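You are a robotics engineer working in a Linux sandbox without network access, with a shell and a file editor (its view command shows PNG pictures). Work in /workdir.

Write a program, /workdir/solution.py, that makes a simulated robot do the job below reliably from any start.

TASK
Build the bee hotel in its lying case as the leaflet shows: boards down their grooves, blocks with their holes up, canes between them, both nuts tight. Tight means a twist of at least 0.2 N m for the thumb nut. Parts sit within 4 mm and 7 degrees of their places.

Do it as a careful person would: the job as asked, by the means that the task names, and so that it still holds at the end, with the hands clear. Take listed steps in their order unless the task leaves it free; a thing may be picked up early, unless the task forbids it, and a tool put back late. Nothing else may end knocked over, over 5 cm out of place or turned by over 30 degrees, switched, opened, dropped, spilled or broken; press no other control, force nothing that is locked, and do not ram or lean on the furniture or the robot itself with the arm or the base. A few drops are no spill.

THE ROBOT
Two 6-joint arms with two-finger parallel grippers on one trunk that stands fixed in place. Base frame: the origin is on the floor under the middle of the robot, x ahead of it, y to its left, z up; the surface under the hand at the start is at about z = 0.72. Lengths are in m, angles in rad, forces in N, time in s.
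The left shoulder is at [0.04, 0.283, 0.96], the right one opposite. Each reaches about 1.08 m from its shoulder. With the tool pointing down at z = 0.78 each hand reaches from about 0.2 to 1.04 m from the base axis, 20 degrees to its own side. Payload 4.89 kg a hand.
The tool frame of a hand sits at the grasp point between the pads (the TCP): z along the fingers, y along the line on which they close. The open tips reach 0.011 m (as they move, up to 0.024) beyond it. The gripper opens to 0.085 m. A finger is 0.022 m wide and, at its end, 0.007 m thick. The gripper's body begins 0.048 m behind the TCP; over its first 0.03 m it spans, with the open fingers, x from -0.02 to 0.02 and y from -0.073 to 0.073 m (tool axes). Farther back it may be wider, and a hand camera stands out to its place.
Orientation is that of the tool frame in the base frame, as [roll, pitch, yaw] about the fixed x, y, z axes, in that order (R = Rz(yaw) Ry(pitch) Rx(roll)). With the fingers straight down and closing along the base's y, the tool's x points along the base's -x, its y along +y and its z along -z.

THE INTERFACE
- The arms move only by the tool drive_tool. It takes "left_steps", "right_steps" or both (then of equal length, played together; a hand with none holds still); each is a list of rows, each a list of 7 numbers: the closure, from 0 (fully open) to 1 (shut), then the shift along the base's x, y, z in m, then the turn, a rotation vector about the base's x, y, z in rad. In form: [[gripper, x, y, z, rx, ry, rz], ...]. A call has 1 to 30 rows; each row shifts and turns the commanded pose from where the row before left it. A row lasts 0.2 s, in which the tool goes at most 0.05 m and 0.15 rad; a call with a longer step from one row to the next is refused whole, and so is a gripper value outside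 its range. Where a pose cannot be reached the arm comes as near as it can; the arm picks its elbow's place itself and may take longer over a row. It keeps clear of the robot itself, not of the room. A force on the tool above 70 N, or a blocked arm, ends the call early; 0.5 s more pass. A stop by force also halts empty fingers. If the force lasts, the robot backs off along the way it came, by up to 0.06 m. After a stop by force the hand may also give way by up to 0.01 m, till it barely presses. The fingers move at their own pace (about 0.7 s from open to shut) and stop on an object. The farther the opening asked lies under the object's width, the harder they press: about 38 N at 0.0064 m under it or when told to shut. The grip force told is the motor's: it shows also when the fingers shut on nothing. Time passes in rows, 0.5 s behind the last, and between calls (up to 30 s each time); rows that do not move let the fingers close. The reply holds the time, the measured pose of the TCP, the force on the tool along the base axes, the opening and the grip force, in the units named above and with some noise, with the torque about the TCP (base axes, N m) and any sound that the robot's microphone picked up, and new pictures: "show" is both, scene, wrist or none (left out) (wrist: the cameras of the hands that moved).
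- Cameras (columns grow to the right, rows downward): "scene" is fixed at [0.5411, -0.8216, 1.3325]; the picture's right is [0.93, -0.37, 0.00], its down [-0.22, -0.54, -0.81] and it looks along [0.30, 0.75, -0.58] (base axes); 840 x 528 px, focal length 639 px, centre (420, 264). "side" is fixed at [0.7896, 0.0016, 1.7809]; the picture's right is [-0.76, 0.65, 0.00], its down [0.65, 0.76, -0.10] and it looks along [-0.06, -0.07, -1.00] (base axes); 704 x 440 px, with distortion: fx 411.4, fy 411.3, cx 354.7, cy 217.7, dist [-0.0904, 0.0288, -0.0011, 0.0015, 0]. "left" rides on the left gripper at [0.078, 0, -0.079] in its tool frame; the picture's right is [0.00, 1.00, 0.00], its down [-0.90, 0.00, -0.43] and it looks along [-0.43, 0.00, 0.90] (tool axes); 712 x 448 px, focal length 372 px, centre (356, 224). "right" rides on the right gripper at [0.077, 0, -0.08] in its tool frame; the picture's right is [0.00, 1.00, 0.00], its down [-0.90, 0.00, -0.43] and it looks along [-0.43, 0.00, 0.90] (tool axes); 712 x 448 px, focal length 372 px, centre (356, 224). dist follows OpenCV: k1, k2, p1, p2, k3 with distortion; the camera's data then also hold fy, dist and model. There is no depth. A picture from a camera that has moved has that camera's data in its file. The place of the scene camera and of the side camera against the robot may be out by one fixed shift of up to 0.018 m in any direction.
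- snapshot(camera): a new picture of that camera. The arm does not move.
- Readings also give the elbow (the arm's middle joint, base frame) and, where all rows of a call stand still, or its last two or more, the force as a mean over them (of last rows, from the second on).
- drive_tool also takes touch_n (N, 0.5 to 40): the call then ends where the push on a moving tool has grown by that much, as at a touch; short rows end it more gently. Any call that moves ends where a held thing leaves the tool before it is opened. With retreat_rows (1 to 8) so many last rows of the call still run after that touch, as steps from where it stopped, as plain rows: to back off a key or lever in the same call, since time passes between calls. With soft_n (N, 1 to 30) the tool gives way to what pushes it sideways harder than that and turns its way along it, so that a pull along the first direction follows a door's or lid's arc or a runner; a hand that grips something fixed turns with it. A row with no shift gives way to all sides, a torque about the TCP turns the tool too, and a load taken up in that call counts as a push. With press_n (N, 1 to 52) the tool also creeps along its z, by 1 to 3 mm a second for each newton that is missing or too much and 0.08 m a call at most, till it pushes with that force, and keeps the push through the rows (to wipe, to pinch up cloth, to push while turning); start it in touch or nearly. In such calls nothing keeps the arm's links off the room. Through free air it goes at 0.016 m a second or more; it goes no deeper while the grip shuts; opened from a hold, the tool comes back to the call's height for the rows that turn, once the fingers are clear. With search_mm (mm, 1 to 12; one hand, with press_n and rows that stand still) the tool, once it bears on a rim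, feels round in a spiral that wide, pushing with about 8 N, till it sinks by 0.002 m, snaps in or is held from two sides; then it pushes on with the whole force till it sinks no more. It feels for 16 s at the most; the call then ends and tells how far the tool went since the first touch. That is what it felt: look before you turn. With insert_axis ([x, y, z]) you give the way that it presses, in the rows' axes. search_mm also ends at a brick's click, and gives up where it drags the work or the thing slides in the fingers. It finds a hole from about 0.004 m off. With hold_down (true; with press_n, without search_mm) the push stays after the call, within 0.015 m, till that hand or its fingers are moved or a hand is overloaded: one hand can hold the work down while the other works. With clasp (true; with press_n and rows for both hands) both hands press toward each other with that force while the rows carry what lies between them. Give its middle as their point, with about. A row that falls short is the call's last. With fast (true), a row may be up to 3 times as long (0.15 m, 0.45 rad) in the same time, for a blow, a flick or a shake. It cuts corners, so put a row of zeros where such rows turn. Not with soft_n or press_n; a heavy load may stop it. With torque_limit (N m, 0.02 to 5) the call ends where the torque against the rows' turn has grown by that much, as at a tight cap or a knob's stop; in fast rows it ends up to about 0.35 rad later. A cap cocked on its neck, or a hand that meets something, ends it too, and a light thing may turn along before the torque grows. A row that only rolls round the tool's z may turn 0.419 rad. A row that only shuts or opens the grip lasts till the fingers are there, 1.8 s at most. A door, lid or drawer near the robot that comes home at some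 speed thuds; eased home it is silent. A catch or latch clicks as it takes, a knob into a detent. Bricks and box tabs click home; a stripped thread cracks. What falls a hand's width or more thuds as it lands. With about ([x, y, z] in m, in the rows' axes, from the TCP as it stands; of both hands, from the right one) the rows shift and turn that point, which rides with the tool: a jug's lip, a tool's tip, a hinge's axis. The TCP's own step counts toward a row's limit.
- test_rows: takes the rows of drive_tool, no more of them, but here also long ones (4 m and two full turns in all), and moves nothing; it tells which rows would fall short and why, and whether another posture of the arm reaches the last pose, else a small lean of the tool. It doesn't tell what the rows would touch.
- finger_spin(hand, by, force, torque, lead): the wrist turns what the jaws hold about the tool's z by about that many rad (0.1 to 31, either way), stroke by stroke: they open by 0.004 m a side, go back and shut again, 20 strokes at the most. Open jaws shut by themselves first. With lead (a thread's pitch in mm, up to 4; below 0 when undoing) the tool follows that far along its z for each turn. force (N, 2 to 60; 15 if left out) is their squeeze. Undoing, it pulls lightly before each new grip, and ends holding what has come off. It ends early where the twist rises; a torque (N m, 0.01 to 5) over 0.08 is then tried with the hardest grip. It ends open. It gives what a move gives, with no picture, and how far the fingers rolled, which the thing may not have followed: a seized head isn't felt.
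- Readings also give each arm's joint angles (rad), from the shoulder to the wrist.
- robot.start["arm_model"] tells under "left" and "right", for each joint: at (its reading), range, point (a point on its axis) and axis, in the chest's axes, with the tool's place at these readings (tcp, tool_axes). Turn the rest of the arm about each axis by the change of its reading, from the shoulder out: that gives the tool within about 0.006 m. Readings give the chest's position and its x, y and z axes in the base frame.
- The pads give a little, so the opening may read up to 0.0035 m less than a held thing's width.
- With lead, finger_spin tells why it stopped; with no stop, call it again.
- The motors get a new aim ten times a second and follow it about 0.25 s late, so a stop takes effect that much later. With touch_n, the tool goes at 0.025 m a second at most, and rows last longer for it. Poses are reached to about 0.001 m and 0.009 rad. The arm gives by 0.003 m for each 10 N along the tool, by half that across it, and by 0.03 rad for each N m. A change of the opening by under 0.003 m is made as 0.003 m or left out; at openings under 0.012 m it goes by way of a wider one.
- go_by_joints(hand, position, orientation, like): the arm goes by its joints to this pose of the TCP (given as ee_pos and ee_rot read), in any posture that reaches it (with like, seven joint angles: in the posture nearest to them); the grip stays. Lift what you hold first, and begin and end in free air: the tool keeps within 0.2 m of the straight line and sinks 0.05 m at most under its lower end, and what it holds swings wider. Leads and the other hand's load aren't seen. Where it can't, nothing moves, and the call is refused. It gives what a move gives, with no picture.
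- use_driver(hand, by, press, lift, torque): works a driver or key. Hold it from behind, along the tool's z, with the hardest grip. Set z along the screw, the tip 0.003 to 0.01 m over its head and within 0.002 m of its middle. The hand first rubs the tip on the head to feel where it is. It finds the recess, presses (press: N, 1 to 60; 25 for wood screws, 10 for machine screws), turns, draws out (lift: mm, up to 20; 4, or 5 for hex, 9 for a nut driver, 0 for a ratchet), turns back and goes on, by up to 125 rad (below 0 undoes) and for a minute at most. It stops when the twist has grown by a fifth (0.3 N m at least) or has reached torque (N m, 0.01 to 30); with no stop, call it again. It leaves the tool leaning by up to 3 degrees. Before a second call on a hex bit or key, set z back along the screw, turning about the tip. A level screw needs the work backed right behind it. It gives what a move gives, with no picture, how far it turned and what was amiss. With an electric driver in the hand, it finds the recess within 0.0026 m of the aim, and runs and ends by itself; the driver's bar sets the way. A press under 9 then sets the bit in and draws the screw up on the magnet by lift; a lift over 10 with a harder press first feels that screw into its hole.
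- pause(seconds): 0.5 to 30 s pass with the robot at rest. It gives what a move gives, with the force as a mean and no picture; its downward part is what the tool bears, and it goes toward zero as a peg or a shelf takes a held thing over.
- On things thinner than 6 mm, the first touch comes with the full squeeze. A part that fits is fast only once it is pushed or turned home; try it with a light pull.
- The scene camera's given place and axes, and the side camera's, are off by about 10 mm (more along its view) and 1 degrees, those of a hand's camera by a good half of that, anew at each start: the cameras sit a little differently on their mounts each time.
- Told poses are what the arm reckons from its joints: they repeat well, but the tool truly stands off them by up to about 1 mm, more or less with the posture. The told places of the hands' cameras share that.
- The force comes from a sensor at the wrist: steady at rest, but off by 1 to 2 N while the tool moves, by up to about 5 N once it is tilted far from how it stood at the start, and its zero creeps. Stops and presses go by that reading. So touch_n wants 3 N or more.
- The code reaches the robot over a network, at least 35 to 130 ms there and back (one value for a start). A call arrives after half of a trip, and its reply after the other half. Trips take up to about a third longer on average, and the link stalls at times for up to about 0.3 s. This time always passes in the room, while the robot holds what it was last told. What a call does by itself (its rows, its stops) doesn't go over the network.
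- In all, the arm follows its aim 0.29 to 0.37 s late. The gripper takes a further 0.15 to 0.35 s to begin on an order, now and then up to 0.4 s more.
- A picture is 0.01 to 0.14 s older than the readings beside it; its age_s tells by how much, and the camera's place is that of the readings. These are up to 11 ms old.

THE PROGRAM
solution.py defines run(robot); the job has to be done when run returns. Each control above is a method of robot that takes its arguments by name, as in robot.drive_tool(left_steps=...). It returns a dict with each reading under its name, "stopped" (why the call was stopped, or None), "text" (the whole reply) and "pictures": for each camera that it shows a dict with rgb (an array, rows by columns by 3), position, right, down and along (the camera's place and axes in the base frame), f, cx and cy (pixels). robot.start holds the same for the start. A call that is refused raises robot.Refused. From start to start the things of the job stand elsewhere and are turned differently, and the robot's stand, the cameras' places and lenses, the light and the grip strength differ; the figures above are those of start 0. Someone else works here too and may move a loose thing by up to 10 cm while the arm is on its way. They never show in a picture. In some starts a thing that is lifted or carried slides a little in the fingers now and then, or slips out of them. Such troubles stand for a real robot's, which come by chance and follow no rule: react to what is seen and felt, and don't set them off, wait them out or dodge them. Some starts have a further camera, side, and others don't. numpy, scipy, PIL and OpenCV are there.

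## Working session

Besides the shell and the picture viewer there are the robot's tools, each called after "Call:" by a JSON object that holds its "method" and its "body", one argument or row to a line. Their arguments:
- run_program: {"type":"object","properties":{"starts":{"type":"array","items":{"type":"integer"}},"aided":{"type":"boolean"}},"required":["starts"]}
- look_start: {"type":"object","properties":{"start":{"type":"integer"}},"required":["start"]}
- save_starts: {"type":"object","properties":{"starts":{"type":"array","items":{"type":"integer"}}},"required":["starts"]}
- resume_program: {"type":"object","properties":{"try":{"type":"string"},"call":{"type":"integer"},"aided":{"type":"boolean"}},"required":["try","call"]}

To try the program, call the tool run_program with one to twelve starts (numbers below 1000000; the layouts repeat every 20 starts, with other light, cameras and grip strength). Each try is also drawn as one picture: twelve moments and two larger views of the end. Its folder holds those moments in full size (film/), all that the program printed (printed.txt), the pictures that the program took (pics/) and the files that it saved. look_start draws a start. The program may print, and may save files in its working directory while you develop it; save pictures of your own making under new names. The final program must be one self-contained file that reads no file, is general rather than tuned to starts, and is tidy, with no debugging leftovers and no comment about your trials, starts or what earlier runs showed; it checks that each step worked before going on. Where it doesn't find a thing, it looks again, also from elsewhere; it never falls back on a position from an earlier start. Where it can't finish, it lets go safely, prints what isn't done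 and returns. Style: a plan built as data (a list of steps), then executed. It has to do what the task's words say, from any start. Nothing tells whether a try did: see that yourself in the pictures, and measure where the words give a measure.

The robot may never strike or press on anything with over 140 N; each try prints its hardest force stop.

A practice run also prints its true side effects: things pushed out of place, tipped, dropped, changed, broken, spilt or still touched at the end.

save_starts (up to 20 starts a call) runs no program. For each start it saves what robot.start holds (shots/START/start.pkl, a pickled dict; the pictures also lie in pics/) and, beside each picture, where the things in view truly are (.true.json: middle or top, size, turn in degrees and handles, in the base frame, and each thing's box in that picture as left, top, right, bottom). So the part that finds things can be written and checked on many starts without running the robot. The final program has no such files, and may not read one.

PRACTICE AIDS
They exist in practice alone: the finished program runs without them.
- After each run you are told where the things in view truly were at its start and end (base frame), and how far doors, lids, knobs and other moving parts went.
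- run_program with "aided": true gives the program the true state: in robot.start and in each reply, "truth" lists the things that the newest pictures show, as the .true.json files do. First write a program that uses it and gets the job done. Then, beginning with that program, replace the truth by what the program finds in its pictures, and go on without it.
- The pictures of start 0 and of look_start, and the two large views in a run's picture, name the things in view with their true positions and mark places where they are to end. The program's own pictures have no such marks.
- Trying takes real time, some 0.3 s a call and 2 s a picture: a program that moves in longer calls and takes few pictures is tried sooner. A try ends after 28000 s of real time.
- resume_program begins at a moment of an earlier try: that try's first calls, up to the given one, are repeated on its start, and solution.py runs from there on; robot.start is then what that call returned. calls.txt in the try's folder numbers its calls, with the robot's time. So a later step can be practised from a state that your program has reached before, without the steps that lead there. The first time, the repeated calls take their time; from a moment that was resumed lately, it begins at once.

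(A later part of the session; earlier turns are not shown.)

```bash
cd /workdir && cat src/20_vision.py src/25_match.py
```

```text
# ------------------------------------------------------------------------------------------------
# Pictures and the fitting of shapes to them
# ------------------------------------------------------------------------------------------------
def told_pose(picture):
    u, _, v = np.linalg.svd(np.c_[picture["right"], picture["down"], picture["along"]])
    return frame(u @ v, picture["position"])


class Camera:
    """What is learnt about a hand camera: how far it sits off its told place, and the table's tone in it."""

    def __init__(self):
        self.mount, self.table_tone, self.to_tool = np.zeros(6), np.zeros(3, np.float32), np.eye(4)
        self.centred = False


class View:
    """One picture of a hand camera. Its tones are red over green, green over blue and brightness, as logs."""

    def __init__(self, picture, camera, gap):
        self.f = picture["f"]
        self.centre = np.array([picture["cx"], picture["cy"]]) - 0.5
        self.told = told_pose(picture)
        self.camera, self.tool, self.gap = camera, self.told @ camera.to_tool, gap
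        red, green, blue = cv2.split(np.log(np.asarray(picture["rgb"], np.float32)[..., :3] + 20))
        self.tones = cv2.GaussianBlur(cv2.merge([red - green, green - blue, (red + green + blue) / 3]), (0, 0), 0.7)

    def pose(self, mount=None):
        return self.told @ twist(self.camera.mount if mount is None else mount)

    def project(self, points, camera=None):
        camera = self.pose() if camera is None else camera
        local = (points - camera[:3, 3]) @ camera[:3, :3]
        return local[..., :2] / np.maximum(local[..., 2:], 1e-3) * self.f + self.centre

    def on_level(self, pixels, z):
        """Where the rays of these pixels meet the level z."""
        camera = self.pose()
        rays = (np.asarray(pixels, float) - self.centre) / self.f
        rays = rays @ camera[:3, :2].T + camera[:3, 2]
        return camera[:3, 3] + rays * (z - camera[2, 3]) / np.minimum(rays[..., 2:], -1e-3)

    def inside(self, pixels, border=3):
        height, width = self.tones.shape[:2]
        return ((pixels >= border) & (pixels < [width - border, height - border])).all(-1)

    def clear(self):
        """1 where the picture isn't taken up by the fingers, else 0."""
        mask = np.ones(self.tones.shape[:2], np.float32)
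        eye = self.pose()
        for _, _, corners in finger_shape(round(self.gap, 3)).solids:
            corners = apply(self.tool, corners)
            if ((corners - eye[:3, 3]) @ eye[:3, 2]).min() > 0.005:
                cv2.fillConvexPoly(mask, cv2.convexHull(self.project(corners).astype(np.int32)), 0)
        return mask

    def sees(self, points, things):
        """Which points are in the picture and hidden neither by the things nor by the fingers."""
        eye = self.pose()[:3, 3]
        seen = self.inside(self.project(points))
        for shape, pose in [*things, (finger_shape(round(self.gap, 3)), self.tool)]:
            if seen.any():
                back = inverse(pose)
                seen[seen] = ~shape.hides(apply(back, points[seen]), apply(back, eye))
        return seen

    def tones_at(self, pixels):
        """The tones at these pixels, against that of the table."""
        return sample(self.tones, pixels) - self.camera.table_tone


def sample(image, pixels):
    flat = pixels.reshape(-1, pixels.shape[-2], 2).astype(np.float32)
    values = cv2.remap(image, flat[..., 0], flat[..., 1], cv2.INTER_LINEAR, borderMode=cv2.BORDER_REPLICATE)
    return values.reshape(pixels.shape[:-1] + image.shape[2:])


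class Edges:
    """The edges found in a picture near those that a shape would show at a pose."""

    def __init__(self, view, shape, pose, others, reach):
        points, tangents = shape.outline(apply(inverse(pose), view.pose()[:3, 3]))
        world = apply(pose, points)
        seen = view.sees(world, [(shape, pose), *others])
        self.view, self.points, self.share = view, points[seen], seen.sum() / shape.length
        pixels = view.project(world[seen])
        along = view.project(world[seen] + 1e-4 * tangents[seen] @ pose[:3, :3].T) - pixels
        along /= np.linalg.norm(along, axis=1, keepdims=True) + 1e-9
        self.normals = along[:, ::-1] * [1, -1]
        self.strength, self.offsets, self.targets = np.zeros((3, len(pixels)))
        if not len(pixels):
            return
        steps = np.arange(-reach - 1, reach + 1.01, 0.5)
        across = pixels[:, None] + steps[:, None] * self.normals[:, None]
        profile = sum(sample(view.tones, across + k * along[:, None]) for k in (-1.2, 0, 1.2)) / 3
        slope = np.linalg.norm(profile[:, 2:] - profile[:, :-2], axis=2)
        before, middle, after = slope[:, :-2], slope[:, 1:-1], slope[:, 2:]
        peaks = np.where((middle >= before) & (middle > after), middle, 0)
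        best = (np.sqrt(peaks) * np.exp(-0.5 * (steps[2:-2] / reach) ** 2)).argmax(1)
        at = np.arange(len(best)), best
        shift = 0.25 * (before[at] - after[at]) / np.minimum(before[at] - 2 * middle[at] + after[at], -1e-6)
        self.offsets = steps[2:-2][best] + np.clip(shift, -0.25, 0.25)
        self.targets = (pixels * self.normals).sum(1) + self.offsets
        self.strength = np.clip((peaks[at] - 0.009) / 0.035, 0, 1)

    def misfit(self, pose, mount=None):
        pixels = self.view.project(apply(pose, self.points), self.view.pose(mount))
        return (pixels * self.normals).sum(1) - self.targets

    def support(self):
        """The share of the visible outline that lies on an edge of the picture."""
        if len(self.points) < 12:
            return 0.0
        return float(np.mean(self.strength * np.exp(-0.5 * (self.offsets / 1.0) ** 2)))


def robust_solve(misfit, x, weights, spread, scale):
    """Least squares that disregards outliers; `spread` is how far each unknown may be from zero."""
    x, spread = np.array(x, float), np.asarray(spread, float)
    for _ in range(3):
        residual = misfit(x)
        jacobian = np.stack([(misfit(x + 1e-5 * e) - residual) / 1e-5 for e in np.eye(len(x))], 1)
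        weighted = jacobian.T * weights / (1 + (residual / scale) ** 2) ** 2
        normal = weighted @ jacobian + np.diag(spread ** -2.0)
        x -= np.linalg.solve(normal, weighted @ residual + x / spread ** 2)
    return x


def on_table(pose, x):
    """A pose shifted by x[0], x[1] and turned about the vertical by x[2]."""
    return frame(turn([0, 0, x[2]]) @ pose[:3, :3], pose[:3, 3] + [x[0], x[1], 0])


def fit(shape, pose, views, others=(), reaches=(6, 4, 2.5, 1.5), vary=on_table, spread=(0.02, 0.02, 0.5)):
    """Moves a shape onto the edges of the pictures. Returns its pose, its support and the share seen."""
    x = np.zeros(len(spread))
    for reach in reaches:
        found = [Edges(view, shape, vary(pose, x), others, reach) for view in views]
        weights = np.concatenate([edges.strength for edges in found])
        if len(weights) < 12:
            return pose, 0.0, 0.0
        x = robust_solve(lambda y: np.concatenate([edges.misfit(vary(pose, y)) for edges in found]),
                         x, weights, spread, 0.6 * reach)
    found = [Edges(view, shape, vary(pose, x), others, 2) for view in views]
    shares = np.array([edges.share for edges in found])
    support = np.dot([edges.support() for edges in found], shares) / max(shares.sum(), 1e-6)
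    return vary(pose, x), support, shares.max()


def darkness(tones):
    return np.clip((-tones[..., 2] - 0.4) / 0.4, 0, 1)


class TopView:
    """A picture redrawn as seen from above at one height, with the direction of its edges."""

    def __init__(self, view, z, step, centre=None, radius=0.0):
        height, width = view.tones.shape[:2]
        corners = view.on_level([(0, 0), (width, 0), (0, height), (width, height)], z)[:, :2]
        if centre is None:
            centre, radius = view.pose()[:2, 3], 0.42
        low = np.maximum(corners.min(0), np.array(centre[:2]) - radius)
        high = np.maximum(np.minimum(corners.max(0), np.array(centre[:2]) + radius), low + 4 * step)
        self.origin, self.step = low, step
        xs, ys = np.meshgrid(np.arange(low[0], high[0], step), np.arange(low[1], high[1], step))
        pixels = view.project(np.dstack([xs, ys, np.full_like(xs, z)]))
        self.valid = (view.inside(pixels) * sample(view.clear(), pixels)).astype(np.float32)
        self.tones = view.tones_at(pixels)
        smooth = cv2.GaussianBlur(self.tones, (0, 0), 0.6)
        dx, dy = (cv2.Sobel(smooth, cv2.CV_32F, k, 1 - k) / 8 for k in (1, 0))
        cos, sin = (dx * dx - dy * dy).sum(2), 2 * (dx * dy).sum(2)
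        power = np.hypot(cos, sin) + 1e-9
        weight = np.clip((np.sqrt(power) - 0.007) / 0.03, 0, 1) * self.valid / power
        self.edges = [cos * weight, sin * weight]

    def mean_at(self, image, points, weights=1.0):
        """For each cell, the mean of the image over a pattern of points laid around that cell."""
        cells = np.round(points[:, :2] / self.step).astype(int)
        low = np.minimum(cells.min(0), 0)
        kernel = np.zeros((np.maximum(cells.max(0), 0) - low + 1)[::-1], np.float32)
        np.add.at(kernel, tuple((cells - low).T[::-1]), weights / len(points))
        return cv2.filter2D(image, -1, kernel, anchor=tuple(map(int, -low)), borderType=cv2.BORDER_CONSTANT)

    def matches(self, kind, yaws, least):
        """Peaks (score, x, y, yaw) where the outline of a kind's top meets edges, with the right tones inside."""
        top = np.abs(kind.shape.points[:, 2] - kind.level) < 1 * MM
        points, tangents = kind.shape.points[top], kind.shape.tangents[top]
        likeness = (kind.likeness(self.tones) * self.valid).astype(np.float32)
        dark = darkness(self.tones) * self.valid
        if likeness.sum() * self.step ** 2 < 1e-4:
            return []
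        best, best_yaw = np.zeros((2,) + likeness.shape, np.float32)
        for yaw in yaws:
            spin = turn([0, 0, yaw]).T
            normal = 2 * (np.arctan2(tangents[:, 1], tangents[:, 0]) + yaw) + np.pi
            score = (self.mean_at(self.edges[0], points @ spin, np.cos(normal))
                     + self.mean_at(self.edges[1], points @ spin, np.sin(normal)))
            score *= self.mean_at(likeness, kind.face @ spin)
            if len(kind.holes):
                score *= self.mean_at(dark, kind.holes @ spin)
            best_yaw[score > best] = yaw
            best = np.maximum(best, score)
        rows, columns = np.nonzero((best > least) & (best >= cv2.dilate(best, np.ones((9, 9)))))
        return sorted(((best[r, c], *(self.origin + np.array([c, r]) * self.step), best_yaw[r, c])
                       for r, c in zip(rows, columns)), reverse=True)


def tone_match(kind, pose, view, others=()):
    """How well the picture has the tones of a kind's upper face at a pose, from 0 to 1."""
    match = 1.0
    for points, test in (kind.face, kind.likeness), (kind.holes, darkness):
        world = apply(pose, points + 0.5 * MM * UP)
        world = world[view.sees(world, [(kind.shape, pose), *others])]
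        if len(world):
            match *= test(view.tones_at(view.project(world))).mean()
    return match


def judge(kind, pose, views, others=(), **options):
    """Fits a thing to the pictures, starting at a pose. Its quality tells how sure it is that it is there."""
    pose, support, share = fit(kind.shape, pose, views, others, **options)
    tones = max(tone_match(kind, pose, view, others) for view in views)
    return Thing(kind, pose, support * min(1.0, tones / 0.5) * min(1.0, share / 0.4))


def spot(kind, view, centre=None, radius=0.0, others=()):
    """The things of a kind that a picture seems to show, the surest first."""
    step = 0.0016 if kind.radius < 0.06 else 0.0026
    top = TopView(view, TABLE + kind.foot + kind.level, step, centre, radius + kind.radius)
    yaws = np.arange(0, kind.period, 1.8 * step / kind.radius) if kind.period else [0.0]
    found = [judge(kind, flat(x, y, yaw, TABLE + kind.foot), [view], others)
             for _, x, y, yaw in top.matches(kind, yaws, 0.08)[:10]]
    return sorted(found, key=lambda thing: -thing.quality)
```

```bash
cd /workdir && cat src/40_arm.py src/45_grips.py src/50_bench.py
```

```text
# ------------------------------------------------------------------------------------------------
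# The arms
# ------------------------------------------------------------------------------------------------
FINGERS_DOWN = np.diag([-1.0, 1.0, -1.0])     # the tool's axes with the camera toward the robot


def tool_pose(position, yaw=0.0, lean=(0, 0, 0)):
    return frame(turn(lean) @ turn([0, 0, yaw]) @ FINGERS_DOWN, position)


def lean_and_yaw(tool):
    axis = np.cross(-UP, tool[:3, 2])
    lean = unit(axis) * np.arctan2(np.linalg.norm(axis), -tool[2, 2])
    return lean, heading(turn(-lean) @ tool[:3, :3] @ FINGERS_DOWN)


class Arm:
    """One arm with its hand and camera. `pose` is the tool's measured pose; the next move counts from `aim`."""

    LINKS = (0.425, 0.3922)       # upper arm and forearm
    WRIST = (0.1333, 0.0997, 0.2422)   # sideways, outward and along the tool
    ROLL_LIMIT = 2.98

    def __init__(self, robot, name):
        self.robot, self.name = robot, name
        self.side = 1 if name == "left" else -1
        self.root = np.array(robot.start["chest position"]) + robot.start["arm_model"][name]["point"][0]
        self.camera = Camera()
        self.opening = OPEN
        self.read(robot.start)
        if name in robot.start["pictures"]:
            self.camera.to_tool = inverse(told_pose(robot.start["pictures"][name])) @ self.pose

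    def read(self, reply):
        self.aim = self.pose = frame(Rotation.from_euler("xyz", reply[self.name + "_ee_rot"]).as_matrix(),
                                     reply[self.name + "_ee_pos"])
        self.gap = reply[self.name + "_finger_gap"]
        self.squeeze = reply[self.name + "_grip_force"]
        self.force = np.array(reply[self.name + "_force"])
        self.torque = np.array(reply[self.name + "_wrist_torque"])
        self.stopped = reply["stopped"]
        self.text = reply["text"]

    def posture(self, tool):
        """For a pose of the tool: the reach left over, the last joint's angle and the forearm's end."""
        sideways, outward, along = self.WRIST
        wrist = tool[:3, 3] - along * tool[:3, 2] - self.root
        bearing = np.arctan2(wrist[1], wrist[0]) + self.side * np.arcsin(
            min(1.0, sideways / np.hypot(wrist[0], wrist[1])))
        left = np.array([-np.sin(bearing), np.cos(bearing), 0.0])
        out = unit(np.cross(tool[:3, 2], left))
        end = wrist - outward * out + self.side * sideways * left
        roll = np.arctan2(np.cross(-out, tool[:3, 0]) @ -tool[:3, 2], -out @ tool[:3, 0])
        return sum(self.LINKS) - np.linalg.norm(end), roll, end + self.root

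    def reaches(self, tool):
        spare, roll, _ = self.posture(tool)
        return spare > 0.006 and abs(roll) < self.ROLL_LIMIT

    def within_reach(self, tool):
        """The pose, drawn back toward the shoulder as far as the reach calls for."""
        spare, _, end = self.posture(tool)
        return shifted(tool, unit((end - self.root) * [1, 1, 0]) * 1.1 * min(0.0, spare - 0.007))

    def between(self, start, end, step, turn_step):
        """Poses from start to end; the hand rolls the way that its last joint allows."""
        (lean0, yaw0), (lean1, yaw1) = lean_and_yaw(start), lean_and_yaw(end)
        roll = self.posture(end)[1] - self.posture(start)[1]
        spin = roll + wrap(yaw1 - yaw0 - roll)
        count = int(np.ceil(max(np.linalg.norm(end[:3, 3] - start[:3, 3]) / step,
                                (abs(spin) + np.linalg.norm(lean1 - lean0)) / turn_step, 1e-3)))
        return [tool_pose(start[:3, 3] + k * (end[:3, 3] - start[:3, 3]), yaw0 + k * spin,
                          lean0 + k * (lean1 - lean0)) for k in np.linspace(0, 1, count + 1)[1:]]

    def drive(self, poses, **options):
        """Takes the tool through these poses, one a row. Returns whether it went all the way."""
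        closure = float(np.clip(1 - self.opening / OPEN, 0, 1))
        for first in range(0, len(poses), 30):
            way = [self.aim, *poses[first:first + 30]]
            rows = [[closure, *map(float, b[:3, 3] - a[:3, 3]), *map(float, rotation_between(a, b))]
                    for a, b in zip(way, way[1:])]
            self.read(self.robot.drive_tool(**{self.name + "_steps": rows}, **options))
            if self.stopped or "short" in self.text:
                return False
            if "press_n" not in options:
                self.aim = way[-1]
        return True

    def trim(self):
        """Lets the next move count from where the tool truly rests. Turns within the wrist's play are let be."""
        rotation = self.aim[:3, :3] if np.linalg.norm(rotation_between(self.aim, self.pose)) < 0.009 else self.pose[:3, :3]
        ahead = np.array([0, 0, 0.05])
        self.aim = frame(rotation, apply(self.pose, ahead) - rotation @ ahead)

    def move(self, *targets, step=0.04, rest=0, **options):
        poses = [self.aim]
        for target in targets:
            poses += self.between(poses[-1], target, step, 0.135)
        return self.drive(poses[1:] + [poses[-1]] * rest, **options)

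    def set_fingers(self, opening):
        self.opening = opening
        self.drive([self.aim])

    def look(self):
        view = View(self.robot.snapshot(camera=self.name)["pictures"][self.name], self.camera, self.gap)
        self.pose = view.tool
        self.trim()
        return view

    def viewpoint(self, point, yaw, height, offset=(0.02, 0.0)):
        """A pose from which the camera sees the point, leaning as far as the reach calls for."""
        upright = tool_pose(point, yaw) @ frame(position=(-offset[0], -offset[1], -height))
        axis = unit(np.cross(-UP, np.array(point) - self.root))
        for angle in np.arange(0, 0.7, 0.03):
            pose = frame(turn(angle * axis), point) @ frame(position=-np.array(point)) @ upright
            if self.posture(pose)[0] > 0.012:
                break
        return pose


# ------------------------------------------------------------------------------------------------
# Grips
# ------------------------------------------------------------------------------------------------
Grip = namedtuple("Grip", "hold width lean cost")     # hold: the tool's pose in the frame of the part


def make_grip(tips, yaw, lean, width, cost=0.0):
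    """The fingers' tips at a point of the part, the tool leaning about the line on which they close."""
    lean, width = np.radians(lean), width * MM
    hold = (flat(tips[0] * MM, tips[1] * MM, yaw, tips[2] * MM) @ frame(turn([0, lean, 0]) @ FINGERS_DOWN)
            @ frame(position=(0, 0, -tip_reach(width))))
    return Grip(hold, width, abs(lean), 4 * abs(lean) + cost)


def board_grips(thickness, offsets):
    """Grips at some offsets toward the camera's side, the first being that from which it sees the board best."""
    return [make_grip((-x * np.cos(yaw), 0, 28 - abs(lean) / 8), yaw, lean, thickness, abs(x - offsets[0]) / 30)
            for x in offsets for yaw in (0, np.pi) for lean in range(-35, 36, 5)]


SMALL_LEANS = (0, -8, 8, -16, 16, -24, 24, -32, 32)
BLOCK_GRIPS = [make_grip((0, 0, 52 - abs(lean) / 3), yaw, lean, width)
               for yaw, width in ((np.pi / 2, 49), (0, 37.6)) for lean in SMALL_LEANS]
GRIPS = {
    SHELF: board_grips(12, (20, 45, 60, 0, -20, -45)),
    DIVIDER: board_grips(8, (-6, -16, 6, 18)),
    TIMBER: BLOCK_GRIPS,
    CLAY: BLOCK_GRIPS,
    CANE: [make_grip((0, 0, 56 - abs(lean) / 3), 0, lean, 24.5) for lean in SMALL_LEANS],
    GABLE: [make_grip((0, 2, 11 + abs(lean) / 6), yaw, lean, width)
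            for yaw, width in ((0, 12), (np.pi, 12), (np.pi / 2, 28), (-np.pi / 2, 28)) for lean in SMALL_LEANS],
    NUT: [make_grip((0, 0, 16 - abs(lean) / 5), 0, lean, 26) for lean in SMALL_LEANS],
}


@lru_cache(None)
def hand_points(gap):
    """Points on the outside of the fingers, the gripper's body and its cameras, in the tool frame."""
    half, tip = gap / 2 / MM, tip_reach(gap) / MM
    rows = [(11, half, tip), (11, half + 3.5, tip), (11, half + 7, tip), (11, half + 10, tip - 3),
            (11, half + 13, tip - 6), (11, half + 13, tip - 18), (11, half + 14, tip - 30),
            (14, half + 27, tip - 42), (17, half + 33, tip - 56), (20, 15, -48), (20, 45, -48), (20, 70, -62),
            (40, 40, -90), (40, 0, -90)]
    points = [(x, side * y, z) for width, y, z in rows for x in np.linspace(-width, width, 5) for side in (-1, 1)]
    points += [(x, y, z) for x, z in ((65, -80), (84, -72), (104, -82), (-58, -80)) for y in (-22, 0, 22)]
    return np.array(points) * MM


def clearance(tool, gap, things):
    """How far the hand stays from the table and from the things."""
    points = apply(tool, hand_points(round(gap, 4)))
    least = 5 * (points[:, 2].min() - TABLE)
    for thing in things:
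        if np.linalg.norm(thing.position - tool[:3, 3]) < thing.kind.radius + 0.17:
            least = min(least, thing.kind.shape.distance(apply(inverse(thing.pose), points)).min())
    return least


def alike(kind, pose):
    """The poses at which a thing of this kind takes up the same room as at this one."""
    return [pose @ flat(0, 0, yaw) for yaw in np.arange(0, 6.28, kind.period or np.pi / 12)]


# ------------------------------------------------------------------------------------------------
# What is known about the table
# ------------------------------------------------------------------------------------------------
SURE = 0.62                       # the quality from which a thing counts as seen
RISES = np.linspace(-0.027, 0.027, 19)    # how much too high or too low an uncalibrated camera may sit


def freely(pose, x):
    return pose @ twist(x)


def overlap(a, b):
    """Whether two things would stand in each other's place."""
    points = apply(inverse(b.pose) @ a.pose, a.kind.face)
    points[:, 2] = 4 * MM
    return b.kind.shape.distance(points).min() < 1 * MM


def footprint_gap(thing, others):
    """About how far the others stand from a thing."""
    corners = [apply(other.pose, solid[2]) for other in others for solid in other.kind.shape.solids]
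    points = apply(inverse(thing.pose), np.concatenate(corners))
    points[:, 2] = 4 * MM
    return thing.kind.shape.distance(points).min()


def sight_case(case, view, rises):
    """The case's edges in a picture of a camera that may sit too high or too low by one of `rises`, or None."""
    top = TopView(view, TABLE + CASE.level, 0.002, case[:3, 3], 0.26)
    found = top.matches(CASE, heading(case) + np.radians(np.arange(-6, 7, 1.5)), 0.1)
    tries = []
    for pose in [case, *(flat(x, y, yaw, TABLE) for _, x, y, yaw in found[:1])]:
        ray = apply(pose, [0, 0.183, CASE.level]) - view.pose()[:3, 3]
        tries += [fit(CASE.shape, shifted(pose, ray * rise / ray[2]), [view], (), (6, 4, 2.5), freely, [0.01] * 6)
                  for rise in rises]
    pose, support, share = fit(CASE.shape, max(tries, key=lambda result: result[1])[0], [view], (),
                               (3, 2, 1.5), freely, [0.01] * 3 + [0.03] * 3)
    return Edges(view, CASE.shape, pose, (), 1.5) if support > 0.72 and share > 0.3 else None


def calibrate(camera, case, views):
    """Finds how the camera sits on its mount from pictures of the case. Returns the case's pose and the support."""
    def adjusted(sightings, scales):
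        x = np.r_[camera.mount, 0, 0, 0]
        for scale in scales:
            x = robust_solve(lambda y: np.concatenate([e.misfit(on_table(case, y[6:]), y[:6]) for e in sightings]), x,
                             np.concatenate([e.strength for e in sightings]), [0.01] * 5 + [0.02] * 3 + [0.1], scale)
        camera.mount = x[:6]
        return on_table(case, x[6:])

    sighted = {}
    for view in views * 2:
        if view not in sighted:
            edges = sight_case(case, view, [0] if sighted else RISES)
            if edges is not None:
                sighted[view] = edges
                case = adjusted(sighted.values(), (100, 10, 2))
    if len(sighted) < 4:
        return case, 0.0
    for reach in 3, 2, 1.5:
        sightings = [Edges(view, CASE.shape, case, (), reach) for view in views]
        case = adjusted(sightings, [0.6 * reach])
    return case, sorted(edges.support() for edges in sightings)[1]


def table_tone(views):
    points = np.array([(x, y, TABLE) for x in np.arange(0.48, 0.85, 0.01) for y in np.arange(-0.55, 0.33, 0.01)])
    pixels = [view.project(points) for view in views]
    return np.median(np.concatenate([sample(view.tones, p[view.inside(p)]) for view, p in zip(views, pixels)]), 0)


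def table_side(views, side):
    """How far out the table's top is seen to go on the left (side 1) or on the right (side -1)."""
    xs = np.arange(0.5, 0.95, 0.01)
    for y in np.arange(0.3, 0.8, 0.005):
        points, likeness = np.c_[xs, np.full_like(xs, side * y), np.full_like(xs, TABLE)], []
        for view in views:
            pixels = view.project(points[view.sees(points, [])])
            if len(pixels):
                likeness.extend(np.abs(view.tones_at(pixels)[:, :2]).max(1) < 0.09)
        if len(likeness) < 10 or np.mean(likeness) < 0.3:
            break
    return side * y


class Bench:
    """The case, the parts built into it (posed in its frame) and the things that stand about."""

    def __init__(self):
        self.case, self.rack = None, None
        self.loose, self.built = [], {}
        self.sides = [-0.6, 0.35]

    def contents(self):
        return [Thing(part.kind, self.case.pose @ part.pose) for part in self.built.values()]

    def things(self, *but):
        known = [self.case, self.rack, *self.loose, *self.contents()]
        return [thing for thing in known if thing is not None and thing not in but]

    def solids(self, *but):
        return [thing.solid for thing in self.things(self.rack, *but)]

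    def in_rack(self):
        return [thing for thing in self.loose if thing.position[2] > TABLE + 0.003]

    def carry_height(self):
        """The height at which a carried part's foot passes over everything."""
        return max(thing.position[2] + thing.kind.height for thing in self.things()) + 0.012

    def on_table(self, position, margin=0.0):
        return 0.3 + margin < position[0] < 1.12 and self.sides[0] + margin < position[1] < self.sides[1] - margin

    def take_stock(self, kind, views, centre=None, radius=0.0):
        """Notes the things of a kind that the pictures show and that are not known yet. Returns them."""
        missing = COUNTS[kind] - sum(thing.kind is kind for thing in self.things())
        found = [thing for view in views for thing in spot(kind, view, centre, radius, self.solids())]
        new = []
        for thing in sorted(found, key=lambda thing: -thing.quality):
            if (len(new) < missing and thing.quality > SURE and self.on_table(thing.position, -0.03)
                    and not any(overlap(thing, other) for other in self.things(self.rack))):
                self.loose.append(thing)
                new.append(thing)
        return new

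    def find_case(self, views):
        """Finds the case in pictures of a camera that needn't be calibrated yet."""
        found = [(thing, view) for view in views for thing in spot(CASE, view)[:3]]
        for thing, view in sorted(found, key=lambda pair: -pair[0].quality)[:8]:
            if sight_case(thing.pose, view, RISES) is not None:
                self.case = thing
                return True
        return False

    def track_case(self, view, held=()):
        """Brings the case's pose up to date from a close picture. Returns whether it was seen."""
        level = flat(*self.case.position[:2], heading(self.case.pose), TABLE)
        for attempt in range(2):
            others = [*(thing.solid for thing in held), *self.solids(self.case)]
            pose, support, share = fit(CASE.shape, level, [view], others, (8, 5, 3))
            pose, support, share = fit(CASE.shape, pose, [view], others, (3, 2, 1.5), freely,
                                       [0.005] * 2 + [0.0005] * 3 + [0.05])
            if support > SURE and share > 0.15:
                self.case = Thing(CASE, pose, support)
                return True
            found = spot(CASE, view, level[:3, 3], 0.13, [thing.solid for thing in held])
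            if not found:
                break
            level = found[0].pose
        return False

    def track(self, thing, view):
        """Brings a loose thing's pose up to date. One that isn't in its place is forgotten and looked for nearby."""
        others, spread = self.solids(thing), (0.02, 0.02, 0.5 if thing.kind.period else 1e-4)
        fits = [fit(thing.kind.shape, thing.pose @ flat(x * MM, y * MM), [view], others, (4, 3, 2), spread=spread)
                for x, y in ((0, 0), (0, 2), (0, -2), (0, 4.5), (0, -4.5), (3.5, 0), (-3.5, 0))]
        pose = max(fits, key=lambda result: result[1])[0]
        pose, support, share = fit(thing.kind.shape, pose, [view], others, (5, 3, 2), spread=spread)
        if support > SURE - 0.07 and share > 0.2:
            thing.pose, thing.quality = pose, support
            return True
        self.loose.remove(thing)
        self.take_stock(thing.kind, [view], thing.position, 0.14)
        return False
```

```bash
cd /workdir && cat src/55_choice.py src/60_build.py src/90_plan.py
```

```text
# ------------------------------------------------------------------------------------------------
# Choosing the arm, the grip and the way round
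# ------------------------------------------------------------------------------------------------
PARKING = {"left": (0.38, 0.27, 1.0), "right": (0.45, -0.45, 1.0)}
Choice = namedtuple("Choice", "cost arm thing grip pick place")
NO_CHOICE = Choice(np.inf, *[None] * 5)


def raised(pose, height):
    return shifted(pose, height * UP)


def first(option):
    return option[0]


class Chooser:
    """Weighs the ways to take a thing and to put it somewhere. A way that won't do costs infinitely much."""

    def __init__(self, arms, bench):
        self.arms, self.bench = arms, bench

    def effort(self, arm, tool, lift):
        """How awkward a pose is for an arm, with the way up from it."""
        cost = 0.0
        for pose in tool, raised(tool, lift):
            spare, roll, forearm = arm.posture(pose)
            if not arm.reaches(pose) or arm.side * (forearm[1] - self.bench.sides[arm.side > 0]) > 0.045:
                return np.inf
            cost += 0.02 * roll ** 2 + max(0.0, 0.02 - spare) * 10
        across = arm.side * (tool[1, 3] - PARKING["right" if arm.side > 0 else "left"][1])
        return cost if across > 0.15 else np.inf

    def best_pick(self, arm, thing, grip, others):
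        """The cost of taking a thing from among the others, and the one of its like poses that the grip goes with."""
        options = [(np.inf, None)]
        for pose in alike(thing.kind, thing.pose):
            tool = pose @ grip.hold
            cost = self.effort(arm, tool, 0.025)
            if cost < np.inf:
                room = clearance(tool, grip.width + 0.016, others)
                options.append((cost + max(0.0, 0.012 - room) * 60 if room > 0.002 else np.inf, pose))
        return min(options, key=first)

    def drop_height(self, tool, grip, most=0.013):
        """How far above its seat a part has to be let go for the fingers to stay clear."""
        things = [self.bench.case, *self.bench.contents()]
        for height in np.arange(0, most + 0.0005, 0.001):
            if min(clearance(raised(tool, height), grip.width + more, things) for more in (0, 0.006)) > 0.0008:
                return height
        return np.inf

    def best_place(self, arm, kind, grip, seat):
        options = [(np.inf, None)]
        for pose in alike(kind, seat):
            tool = self.bench.case.pose @ pose @ grip.hold
            cost = self.effort(arm, tool, self.bench.carry_height() - TABLE - pose[2, 3])
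            if cost < np.inf:
                options.append((cost + 50 * self.drop_height(tool, grip, 0.013 * (kind is CANE)), pose))
        return min(options, key=first)

    def to_seat(self, step, things, but=()):
        """The easiest way to take one of the things to the step's seat. Things on the left are used up first."""
        best = NO_CHOICE
        for grip in sorted(filter(step.suits, GRIPS[step.kind]), key=lambda grip: grip.cost):
            for arm in self.arms:
                if grip.cost - 1 > best.cost:
                    return best
                place_cost, place = self.best_place(arm, step.kind, grip, step.seat)
                for thing in things if place_cost < np.inf else ():
                    pick_cost, pick = self.best_pick(arm, thing, grip, self.bench.things(thing, *but))
                    cost = grip.cost + place_cost + pick_cost - 2 * thing.position[1]
                    if cost < best.cost:
                        best = Choice(cost, arm, thing, grip, pick, place)
        return best

    def to_lift(self, things):
        """The easiest way to take up one of the things."""
        best = NO_CHOICE
        for thing in things:
            for grip in sorted(GRIPS[thing.kind], key=lambda grip: grip.cost):
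                for arm in self.arms if grip.cost < best.cost else ():
                    cost, pick = self.best_pick(arm, thing, grip, self.bench.things(thing))
                    if grip.cost + cost < best.cost:
                        best = Choice(grip.cost + cost, arm, thing, grip, pick, None)
        return best

    def free_place(self, arm, kind, grip, step=None):
        """A pose on the bare table at which this arm can put a part down, and from which the step can be done."""
        others, options = self.bench.things(), []
        for x in np.arange(0.5, 0.81, 0.03):
            for y in np.arange(-0.42, 0.28, 0.03):
                point = np.array([(x, y, TABLE + 0.004)])
                room = min(thing.kind.shape.distance(apply(inverse(thing.pose), point))[0] for thing in others)
                cost = np.hypot(x - 0.6, y - 0.03 * arm.side) + 8 * max(0.0, kind.radius + 0.06 - room)
                if room > kind.radius + 0.012:
                    options.append((cost, x, y))
        for _, x, y in sorted(options)[:25]:
            poses = [flat(x, y, yaw, TABLE) for yaw in np.arange(0, 6.28, np.pi / 6)]
            ways = sorted(((self.effort(arm, pose @ grip.hold, 0.09), pose) for pose in poses
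                           if clearance(pose @ grip.hold, grip.width + 0.016, others) > 0.006), key=first)
            for cost, pose in ways[:6]:
                if cost < np.inf and (step is None or self.to_seat(step, [Thing(kind, pose)]).cost < np.inf):
                    return pose
        return None

    def rack_motion(self, step, handle):
        """A small shift and turn of the rack, by the board `handle`, after which the step can be done."""
        bench, boards = self.bench, self.bench.in_rack()
        toward = -np.sign(bench.rack.pose[0, 1]) * bench.rack.pose[:3, 1]
        middle = apply(bench.rack.pose, (0, -0.024, 0))
        best, others = (np.inf, None), bench.things(bench.rack, *boards)
        for distance in 0.0, 0.012, 0.024, 0.036:
            for angle in 0.0, -0.12, 0.12, -0.24, 0.24, -0.36, 0.36:
                motion = frame(turn(angle * UP), middle + distance * toward) @ frame(position=-middle)
                room = footprint_gap(Thing(RACK, motion @ bench.rack.pose), others)
                if room > 0.003 and handle.arm.reaches(motion @ handle.pick @ handle.grip.hold):
                    moved = [Thing(board.kind, motion @ board.pose) for board in boards if board.kind is step.kind]
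                    cost = self.to_seat(step, moved, [bench.rack, *boards]).cost
                    best = min(best, (cost + 20 * distance + abs(angle) + max(0, 0.012 - room) * 80, motion), key=first)
        return best[1]


# ------------------------------------------------------------------------------------------------
# The work
# ------------------------------------------------------------------------------------------------
LOOKOUTS = {"left": [(0.55, 0.18), (0.78, 0.18)], "right": [(0.55, -0.15), (0.55, -0.45), (0.8, -0.45), (0.78, -0.15)]}
CALIBRATION_VIEWS = [(2.4, 0.1, (0, 0)), (1.3, 0.06, (0.02, 0)), (0, 0.14, (0.05, 0.07)), (0, 0.05, (0.045, 0)),
                     (0, 0.14, (0.05, -0.07)), (-1.3, 0.06, (0.02, 0)), (-2.4, 0.1, (0.02, 0))]
CASE_MIDDLE = (0, 0.09, 0.06)
NUDGES = [(0, 0), (0, 0), (1.3, 0), (-1.3, 0), (0, 1.3), (0, -1.3), (2.6, 0), (-2.6, 0)]     # mm, in the part's frame


class Trouble(Exception):
    """Something did not go as meant; the step is begun anew."""


class Hold:
    """A part in a hand; `in_hand` is its pose in the tool's frame."""

    def __init__(self, arm, kind, grip, in_hand):
        self.arm, self.kind, self.grip, self.in_hand = arm, kind, grip, in_hand

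    @property
    def thing(self):
        return Thing(self.kind, self.arm.pose @ self.in_hand)

    def tool_for(self, pose):
        return pose @ inverse(self.in_hand)

    def measure(self, view):
        """Brings `in_hand` up to date: the part may have slid or swung between the pads."""
        def vary(pose, x):
            return view.tool @ twist(x) @ inverse(view.tool) @ pose

        def fitted(pose, reaches):
            return fit(self.kind.shape, pose, [view], (), reaches, vary,
                       (0.003, 0.001, 0.003, 0.01 if self.kind is CANE else 1e-4, 0.03, 1e-4))[:2]

        known = view.tool @ self.in_hand
        pose, support = fitted(known, (4, 3, 2))
        slides = [fitted(vary(known, (0, 0, z * MM, 0, swing, 0)), (6, 4, 2.5))
                  for z in (-7, -3, 3, 6, 9, 13) for swing in (0, -0.07, 0.07, -0.2, 0.2)]
        slid, slid_support = fitted(max(slides, key=lambda result: result[1])[0], (3, 2, 2))
        if slid_support > support + 0.03:
            pose, support = slid, slid_support
        if support > 0.5:
            self.in_hand = inverse(view.tool) @ pose
        return support


class Builder:
    def __init__(self, robot):
        self.left, self.right = self.arms = Arm(robot, "left"), Arm(robot, "right")
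        self.bench = Bench()
        self.chooser = Chooser(self.arms, self.bench)
        self.held, self.dropped = None, None

    # Moving about ----------------------------------------------------------------------------
    def go(self, arm, *targets, **options):
        if not self.feel(arm, *targets, **options):
            raise Trouble(f"the {arm.name} hand did not get there ({arm.stopped})")

    def feel(self, arm, *targets, **options):
        """A move that may end at a touch. Returns whether it went all the way."""
        arrived = arm.move(*targets, **options)
        if self.held and self.held.arm is arm and ("left the tool" in (arm.stopped or "")
                                                   or arm.gap < self.held.grip.width - 0.005):
            self.dropped, self.held = self.held.thing, None
            raise Trouble(f"the {self.dropped.kind.name} slipped from the fingers")
        return arrived

    def park(self, arm):
        parking = tool_pose(PARKING[arm.name])
        if np.linalg.norm(arm.aim[:3, 3] - parking[:3, 3]) > 0.01:
            self.go(arm, parking)

    def rise(self, arm):
        """Lifts the hand straight up, till it and what it holds are above everything."""
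        lowest = self.held.thing.position[2] if self.held else arm.pose[2, 3] - 0.03
        height = self.bench.carry_height() - lowest
        if height > 0.002:
            self.go(arm, arm.within_reach(raised(arm.aim, min(height, 0.03))), step=0.008)
        if height > 0.032:
            self.go(arm, arm.within_reach(raised(arm.aim, height - 0.03)), step=0.03)

    def visit(self, arm, pose):
        """Takes a picture from a pose, the other arm being out of the way."""
        self.park(self.left if arm is self.right else self.right)
        self.go(arm, pose, rest=3)
        return arm.look()

    # Looking ---------------------------------------------------------------------------------
    def scan(self, arm):
        arm.opening = OPEN
        return [self.visit(arm, tool_pose((x, y, 1.0))) for x, y in LOOKOUTS[arm.name]]

    def get_bearings(self):
        """Finds the case, calibrates both cameras on it, and then notes where the parts are."""
        bench, survey = self.bench, []
        for arm in self.right, self.left:
            views = self.scan(arm)
            arm.camera.table_tone = table_tone(views)
            if bench.case is None and not bench.find_case(views):
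                raise Trouble("the case is not to be seen")
            middle = apply(bench.case.pose, CASE_MIDDLE)
            close = [self.visit(arm, arm.viewpoint(middle, *how)) for how in CALIBRATION_VIEWS]
            bench.case.pose, support = calibrate(arm.camera, bench.case.pose, close)
            if support < SURE:
                bench.case = None
                raise Trouble(f"the {arm.name} camera is not calibrated")
            bench.sides[arm is self.left] = table_side(views, arm.side)
            survey += views
        bench.loose = []
        for kind in CLAY, TIMBER, CANE, GABLE, NUT, SHELF, DIVIDER:
            bench.take_stock(kind, survey)
        for shelf in [thing for thing in bench.loose if thing.kind is SHELF][:1]:
            bench.rack = Thing(RACK, shelf.pose)

    def search(self, kind):
        """Looks over the whole table for things of a kind."""
        for arm in self.arms:
            if self.bench.take_stock(kind, self.scan(arm)):
                return
        raise Trouble(f"no {kind.name} is to be seen")

    # Taking and putting down -----------------------------------------------------------------
    def grasp(self, choice):
        """Closes the fingers on a loose thing, after a look from above it and one from between the fingers."""
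        arm, thing, grip, bench = choice.arm, choice.thing, choice.grip, self.bench
        thing.pose = choice.pick
        arm.opening = min(OPEN, grip.width + 0.03)
        hover = arm.within_reach(raised(thing.pose @ grip.hold, bench.carry_height() - thing.position[2]))
        if not bench.track(thing, self.visit(arm, hover)):
            raise Trouble(f"the {thing.kind.name} is not where it was")
        arm.opening = grip.width + 0.016
        self.go(arm, raised(thing.pose @ grip.hold, 0.028), step=0.02, rest=2)
        arm.trim()
        self.go(arm, thing.pose @ grip.hold, step=0.005, rest=2, touch_n=5)
        for _ in range(3):
            if not bench.track(thing, arm.look()):
                raise Trouble(f"the {thing.kind.name} is not between the fingers")
            error = inverse(arm.pose) @ thing.pose @ grip.hold
            if abs(error[1, 3]) < 0.0007 and abs(error[0, 3]) < 0.002 and abs(heading(error)) < 0.02:
                break
            self.go(arm, raised(thing.pose @ grip.hold, 0.005), thing.pose @ grip.hold, step=0.0025, rest=2)
        arm.set_fingers(max(0.0, grip.width - 0.009))
        if abs(arm.gap - grip.width + 0.0005) > 0.003:
            raise Trouble(f"the fingers did not close on the {thing.kind.name}")
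        error = inverse(arm.pose) @ thing.pose @ grip.hold
        slant = rotation_between(np.eye(4), error) * [0, 1, 0]
        self.held = Hold(arm, thing.kind, grip, frame(turn(slant), error[:3, 3] * [1, 0, 1]) @ inverse(grip.hold))
        bench.loose.remove(thing)
        if not arm.camera.centred and thing.kind is not NUT:
            self.centre_camera()

    def centre_camera(self):
        """A part just gripped lies midway between the pads; the camera's sideways place is set by that."""
        held, camera = self.held, self.held.arm.camera
        gripped, view = held.in_hand, held.arm.look()
        if held.measure(view) > SURE:
            camera.mount[0] -= np.clip((held.in_hand @ held.grip.hold)[1, 3], -0.002, 0.002)
            camera.centred = True
        held.in_hand = gripped

    def let_go(self):
        arm, width, self.held = self.held.arm, self.held.grip.width, None
        arm.set_fingers(width + 0.006)
        self.rise(arm)

    def set_down(self, step=None):
        """Stands the held part on a free place of the table."""
        held, arm = self.held, self.held.arm
        pose = self.chooser.free_place(arm, held.kind, held.grip, step)
        if pose is None:
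            raise Trouble(f"there is no room to put the {held.kind.name} down")
        self.go(arm, held.tool_for(raised(pose, self.bench.carry_height() - TABLE)), rest=3)
        held.measure(arm.look())
        self.go(arm, held.tool_for(raised(pose, 0.012)), step=0.005, rest=1, touch_n=5)
        self.feel(arm, held.tool_for(raised(pose, -0.006)), step=0.0012, touch_n=3)
        self.bench.loose.append(Thing(held.kind, pose))
        self.let_go()

    def draw_rack(self, step):
        """Draws the rack a little nearer by one of its boards."""
        bench = self.bench
        handle = self.chooser.to_lift([board for board in bench.in_rack() if board.kind is not step.kind])
        motion = None if handle.arm is None else self.chooser.rack_motion(step, handle)
        if motion is None:
            raise Trouble(f"the {step.label} is out of reach")
        self.grasp(handle)
        arm = handle.arm
        start = arm.aim
        arm.move(raised(start, 0.002), raised(motion @ start, 0.002), motion @ start, step=0.003, touch_n=12)
        motion = arm.pose @ inverse(start)
        bench.loose.append(handle.thing)
        for thing in bench.rack, *bench.in_rack():
            moved = motion @ thing.pose
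            thing.pose = flat(*moved[:2, 3], heading(moved), thing.position[2])
        self.let_go()

    def fetch(self, step):
        """Takes up a part for a step; one that no hand can take all the way is first brought nearer."""
        for _ in range(3):
            things = [thing for thing in self.bench.loose if thing.kind is step.kind]
            if not things:
                self.search(step.kind)
                continue
            choice = self.chooser.to_seat(step, things)
            if choice.arm is not None:
                self.grasp(choice)
                self.rise(choice.arm)
                return choice.place
            relay = self.chooser.to_lift(things)
            if relay.arm is None:
                self.draw_rack(step)
            else:
                self.grasp(relay)
                self.rise(relay.arm)
                self.set_down(step)
        raise Trouble(f"no hand can bring the {step.label} to its place")

    # Building in -----------------------------------------------------------------------------
    def feel_out(self):
        """Measures in one picture how the held part sits in the fingers and where the case is."""
        held, view = self.held, self.held.arm.look()
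        held.quality = held.measure(view)
        if not self.bench.track_case(view, [held.thing]):
            raise Trouble("the case is not to be seen")

    def insert(self, step, seat):
        held, arm, bench = self.held, self.held.arm, self.bench

        def goal(level, nudge=(0, 0)):
            """The tool's pose with the part's foot at a level of the case, in mm."""
            return held.tool_for(bench.case.pose @ seat @ flat(*np.multiply(nudge, MM), z=level * MM - seat[2, 3]))

        def level():
            return (inverse(bench.case.pose) @ held.thing.pose)[2, 3] / MM

        def lower(nudge):
            drop = min(0.013, self.chooser.drop_height(goal(seat[2, 3] / MM), held.grip))
            bottom = (seat[2, 3] + drop) / MM
            for rim in step.rims:
                if not self.feel(arm, goal(rim + 2.5, nudge), goal(max(rim - 4, bottom + 1), nudge), step=0.0016, touch_n=5):
                    return False
            if level() > bottom + 7:
                self.feel(arm, goal(bottom + 4), step=0.004, touch_n=10)
            for force in 5, 12:
                if level() > bottom + 12:
                    break
                self.feel(arm, goal(bottom - 3 * (drop == 0)), step=0.0015, touch_n=force)
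                if level() < bottom + 1.8:
                    return True
            return False

        self.go(arm, goal((bench.carry_height() - TABLE) / MM + 6), rest=3)
        self.feel_out()
        for nudge in NUDGES:
            if level() < step.rims[0] + 13:
                self.go(arm, raised(arm.aim, (step.rims[0] + 16 - level()) * MM), step=0.006)
            self.go(arm, goal(step.rims[0] + 13, nudge), step=0.006)
            self.go(arm, goal(step.rims[0] + 7, nudge), step=0.002, rest=3)
            self.feel_out()
            if step.kind is NUT:
                return self.screw(step, seat, goal)
            if lower(nudge):
                bench.built[step.label] = Thing(step.kind, seat)
                self.let_go()
                return
        raise Trouble(f"the {step.label} does not go in")

    def screw(self, step, seat, goal):
        raise SystemExit

    def recover(self):
        """Puts down what is held and brings the hands above the work."""
        if self.held:
            self.rise(self.held.arm)
            self.set_down()
        for arm in self.arms:
            if arm.pose[2, 3] - 0.03 < self.bench.carry_height():
                arm.set_fingers(min(OPEN, arm.gap + 0.006))
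                self.rise(arm)

    def build_in(self, step):
        self.insert(step, self.fetch(step))


# ------------------------------------------------------------------------------------------------
# The plan
# ------------------------------------------------------------------------------------------------
# seat: the part's pose in the case; rims: the levels (mm) of the edges that its foot has to get past;
# suits: which grips will do
Step = namedtuple("Step", "label kind seat rims suits")
ATTEMPTS = 5


def seat_at(x, y, z, yaw=0.0):
    return flat(x * MM, y * MM, yaw, z * MM)


def any_grip(grip):
    return True


def upright(grip):
    return grip.lean == 0


def across(grip):
    return grip.lean == 0 and grip.width > 0.045


PLAN = [
    Step("shelf", SHELF, seat_at(0, 85, FLOOR), [WALL], any_grip),
    Step("left divider", DIVIDER, seat_at(-30, 39.5, FLOOR, np.pi / 2), [WALL], any_grip),
    Step("right divider", DIVIDER, seat_at(30, 39.5, FLOOR, np.pi / 2), [WALL], any_grip),
    Step("lower timber block", TIMBER, seat_at(-59.5, 19.6, FLOOR), [WALL], across),
    Step("upper timber block", TIMBER, seat_at(59.5, 59.1, FLOOR), [WALL], across),
    Step("upper clay block", CLAY, seat_at(-59.5, 59.1, FLOOR), [72, WALL], across),
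    Step("lower clay block", CLAY, seat_at(59.5, 19.8, FLOOR), [72, WALL], across),
    Step("first cane", CANE, seat_at(-12.8, 13.2, FLOOR), [WALL], upright),
    Step("second cane", CANE, seat_at(-12.8, 65.8, FLOOR), [WALL], upright),
    Step("third cane", CANE, seat_at(12.8, 13.2, FLOOR), [74, WALL], upright),
    Step("fourth cane", CANE, seat_at(12.8, 65.8, FLOOR), [74, WALL], upright),
    Step("fifth cane", CANE, seat_at(-12.8, 39.5, FLOOR), [74, WALL], upright),
    Step("sixth cane", CANE, seat_at(12.8, 39.5, FLOOR), [74, WALL], upright),
    Step("gable", GABLE, seat_at(0, 110, POST), [STUD, WALL], upright),
    Step("left nut", NUT, seat_at(-42, 110, POST + 8), [STUD], upright),
    Step("right nut", NUT, seat_at(42, 110, POST + 8), [STUD], upright),
]


def run(robot):
    builder = Builder(robot)
    builder.get_bearings()
    for step in PLAN:
        for attempt in range(ATTEMPTS):
            try:
                builder.recover()
                builder.build_in(step)
                break
            except Trouble as trouble:
                print(f"{step.label}: {trouble}")
        else:
            return
```

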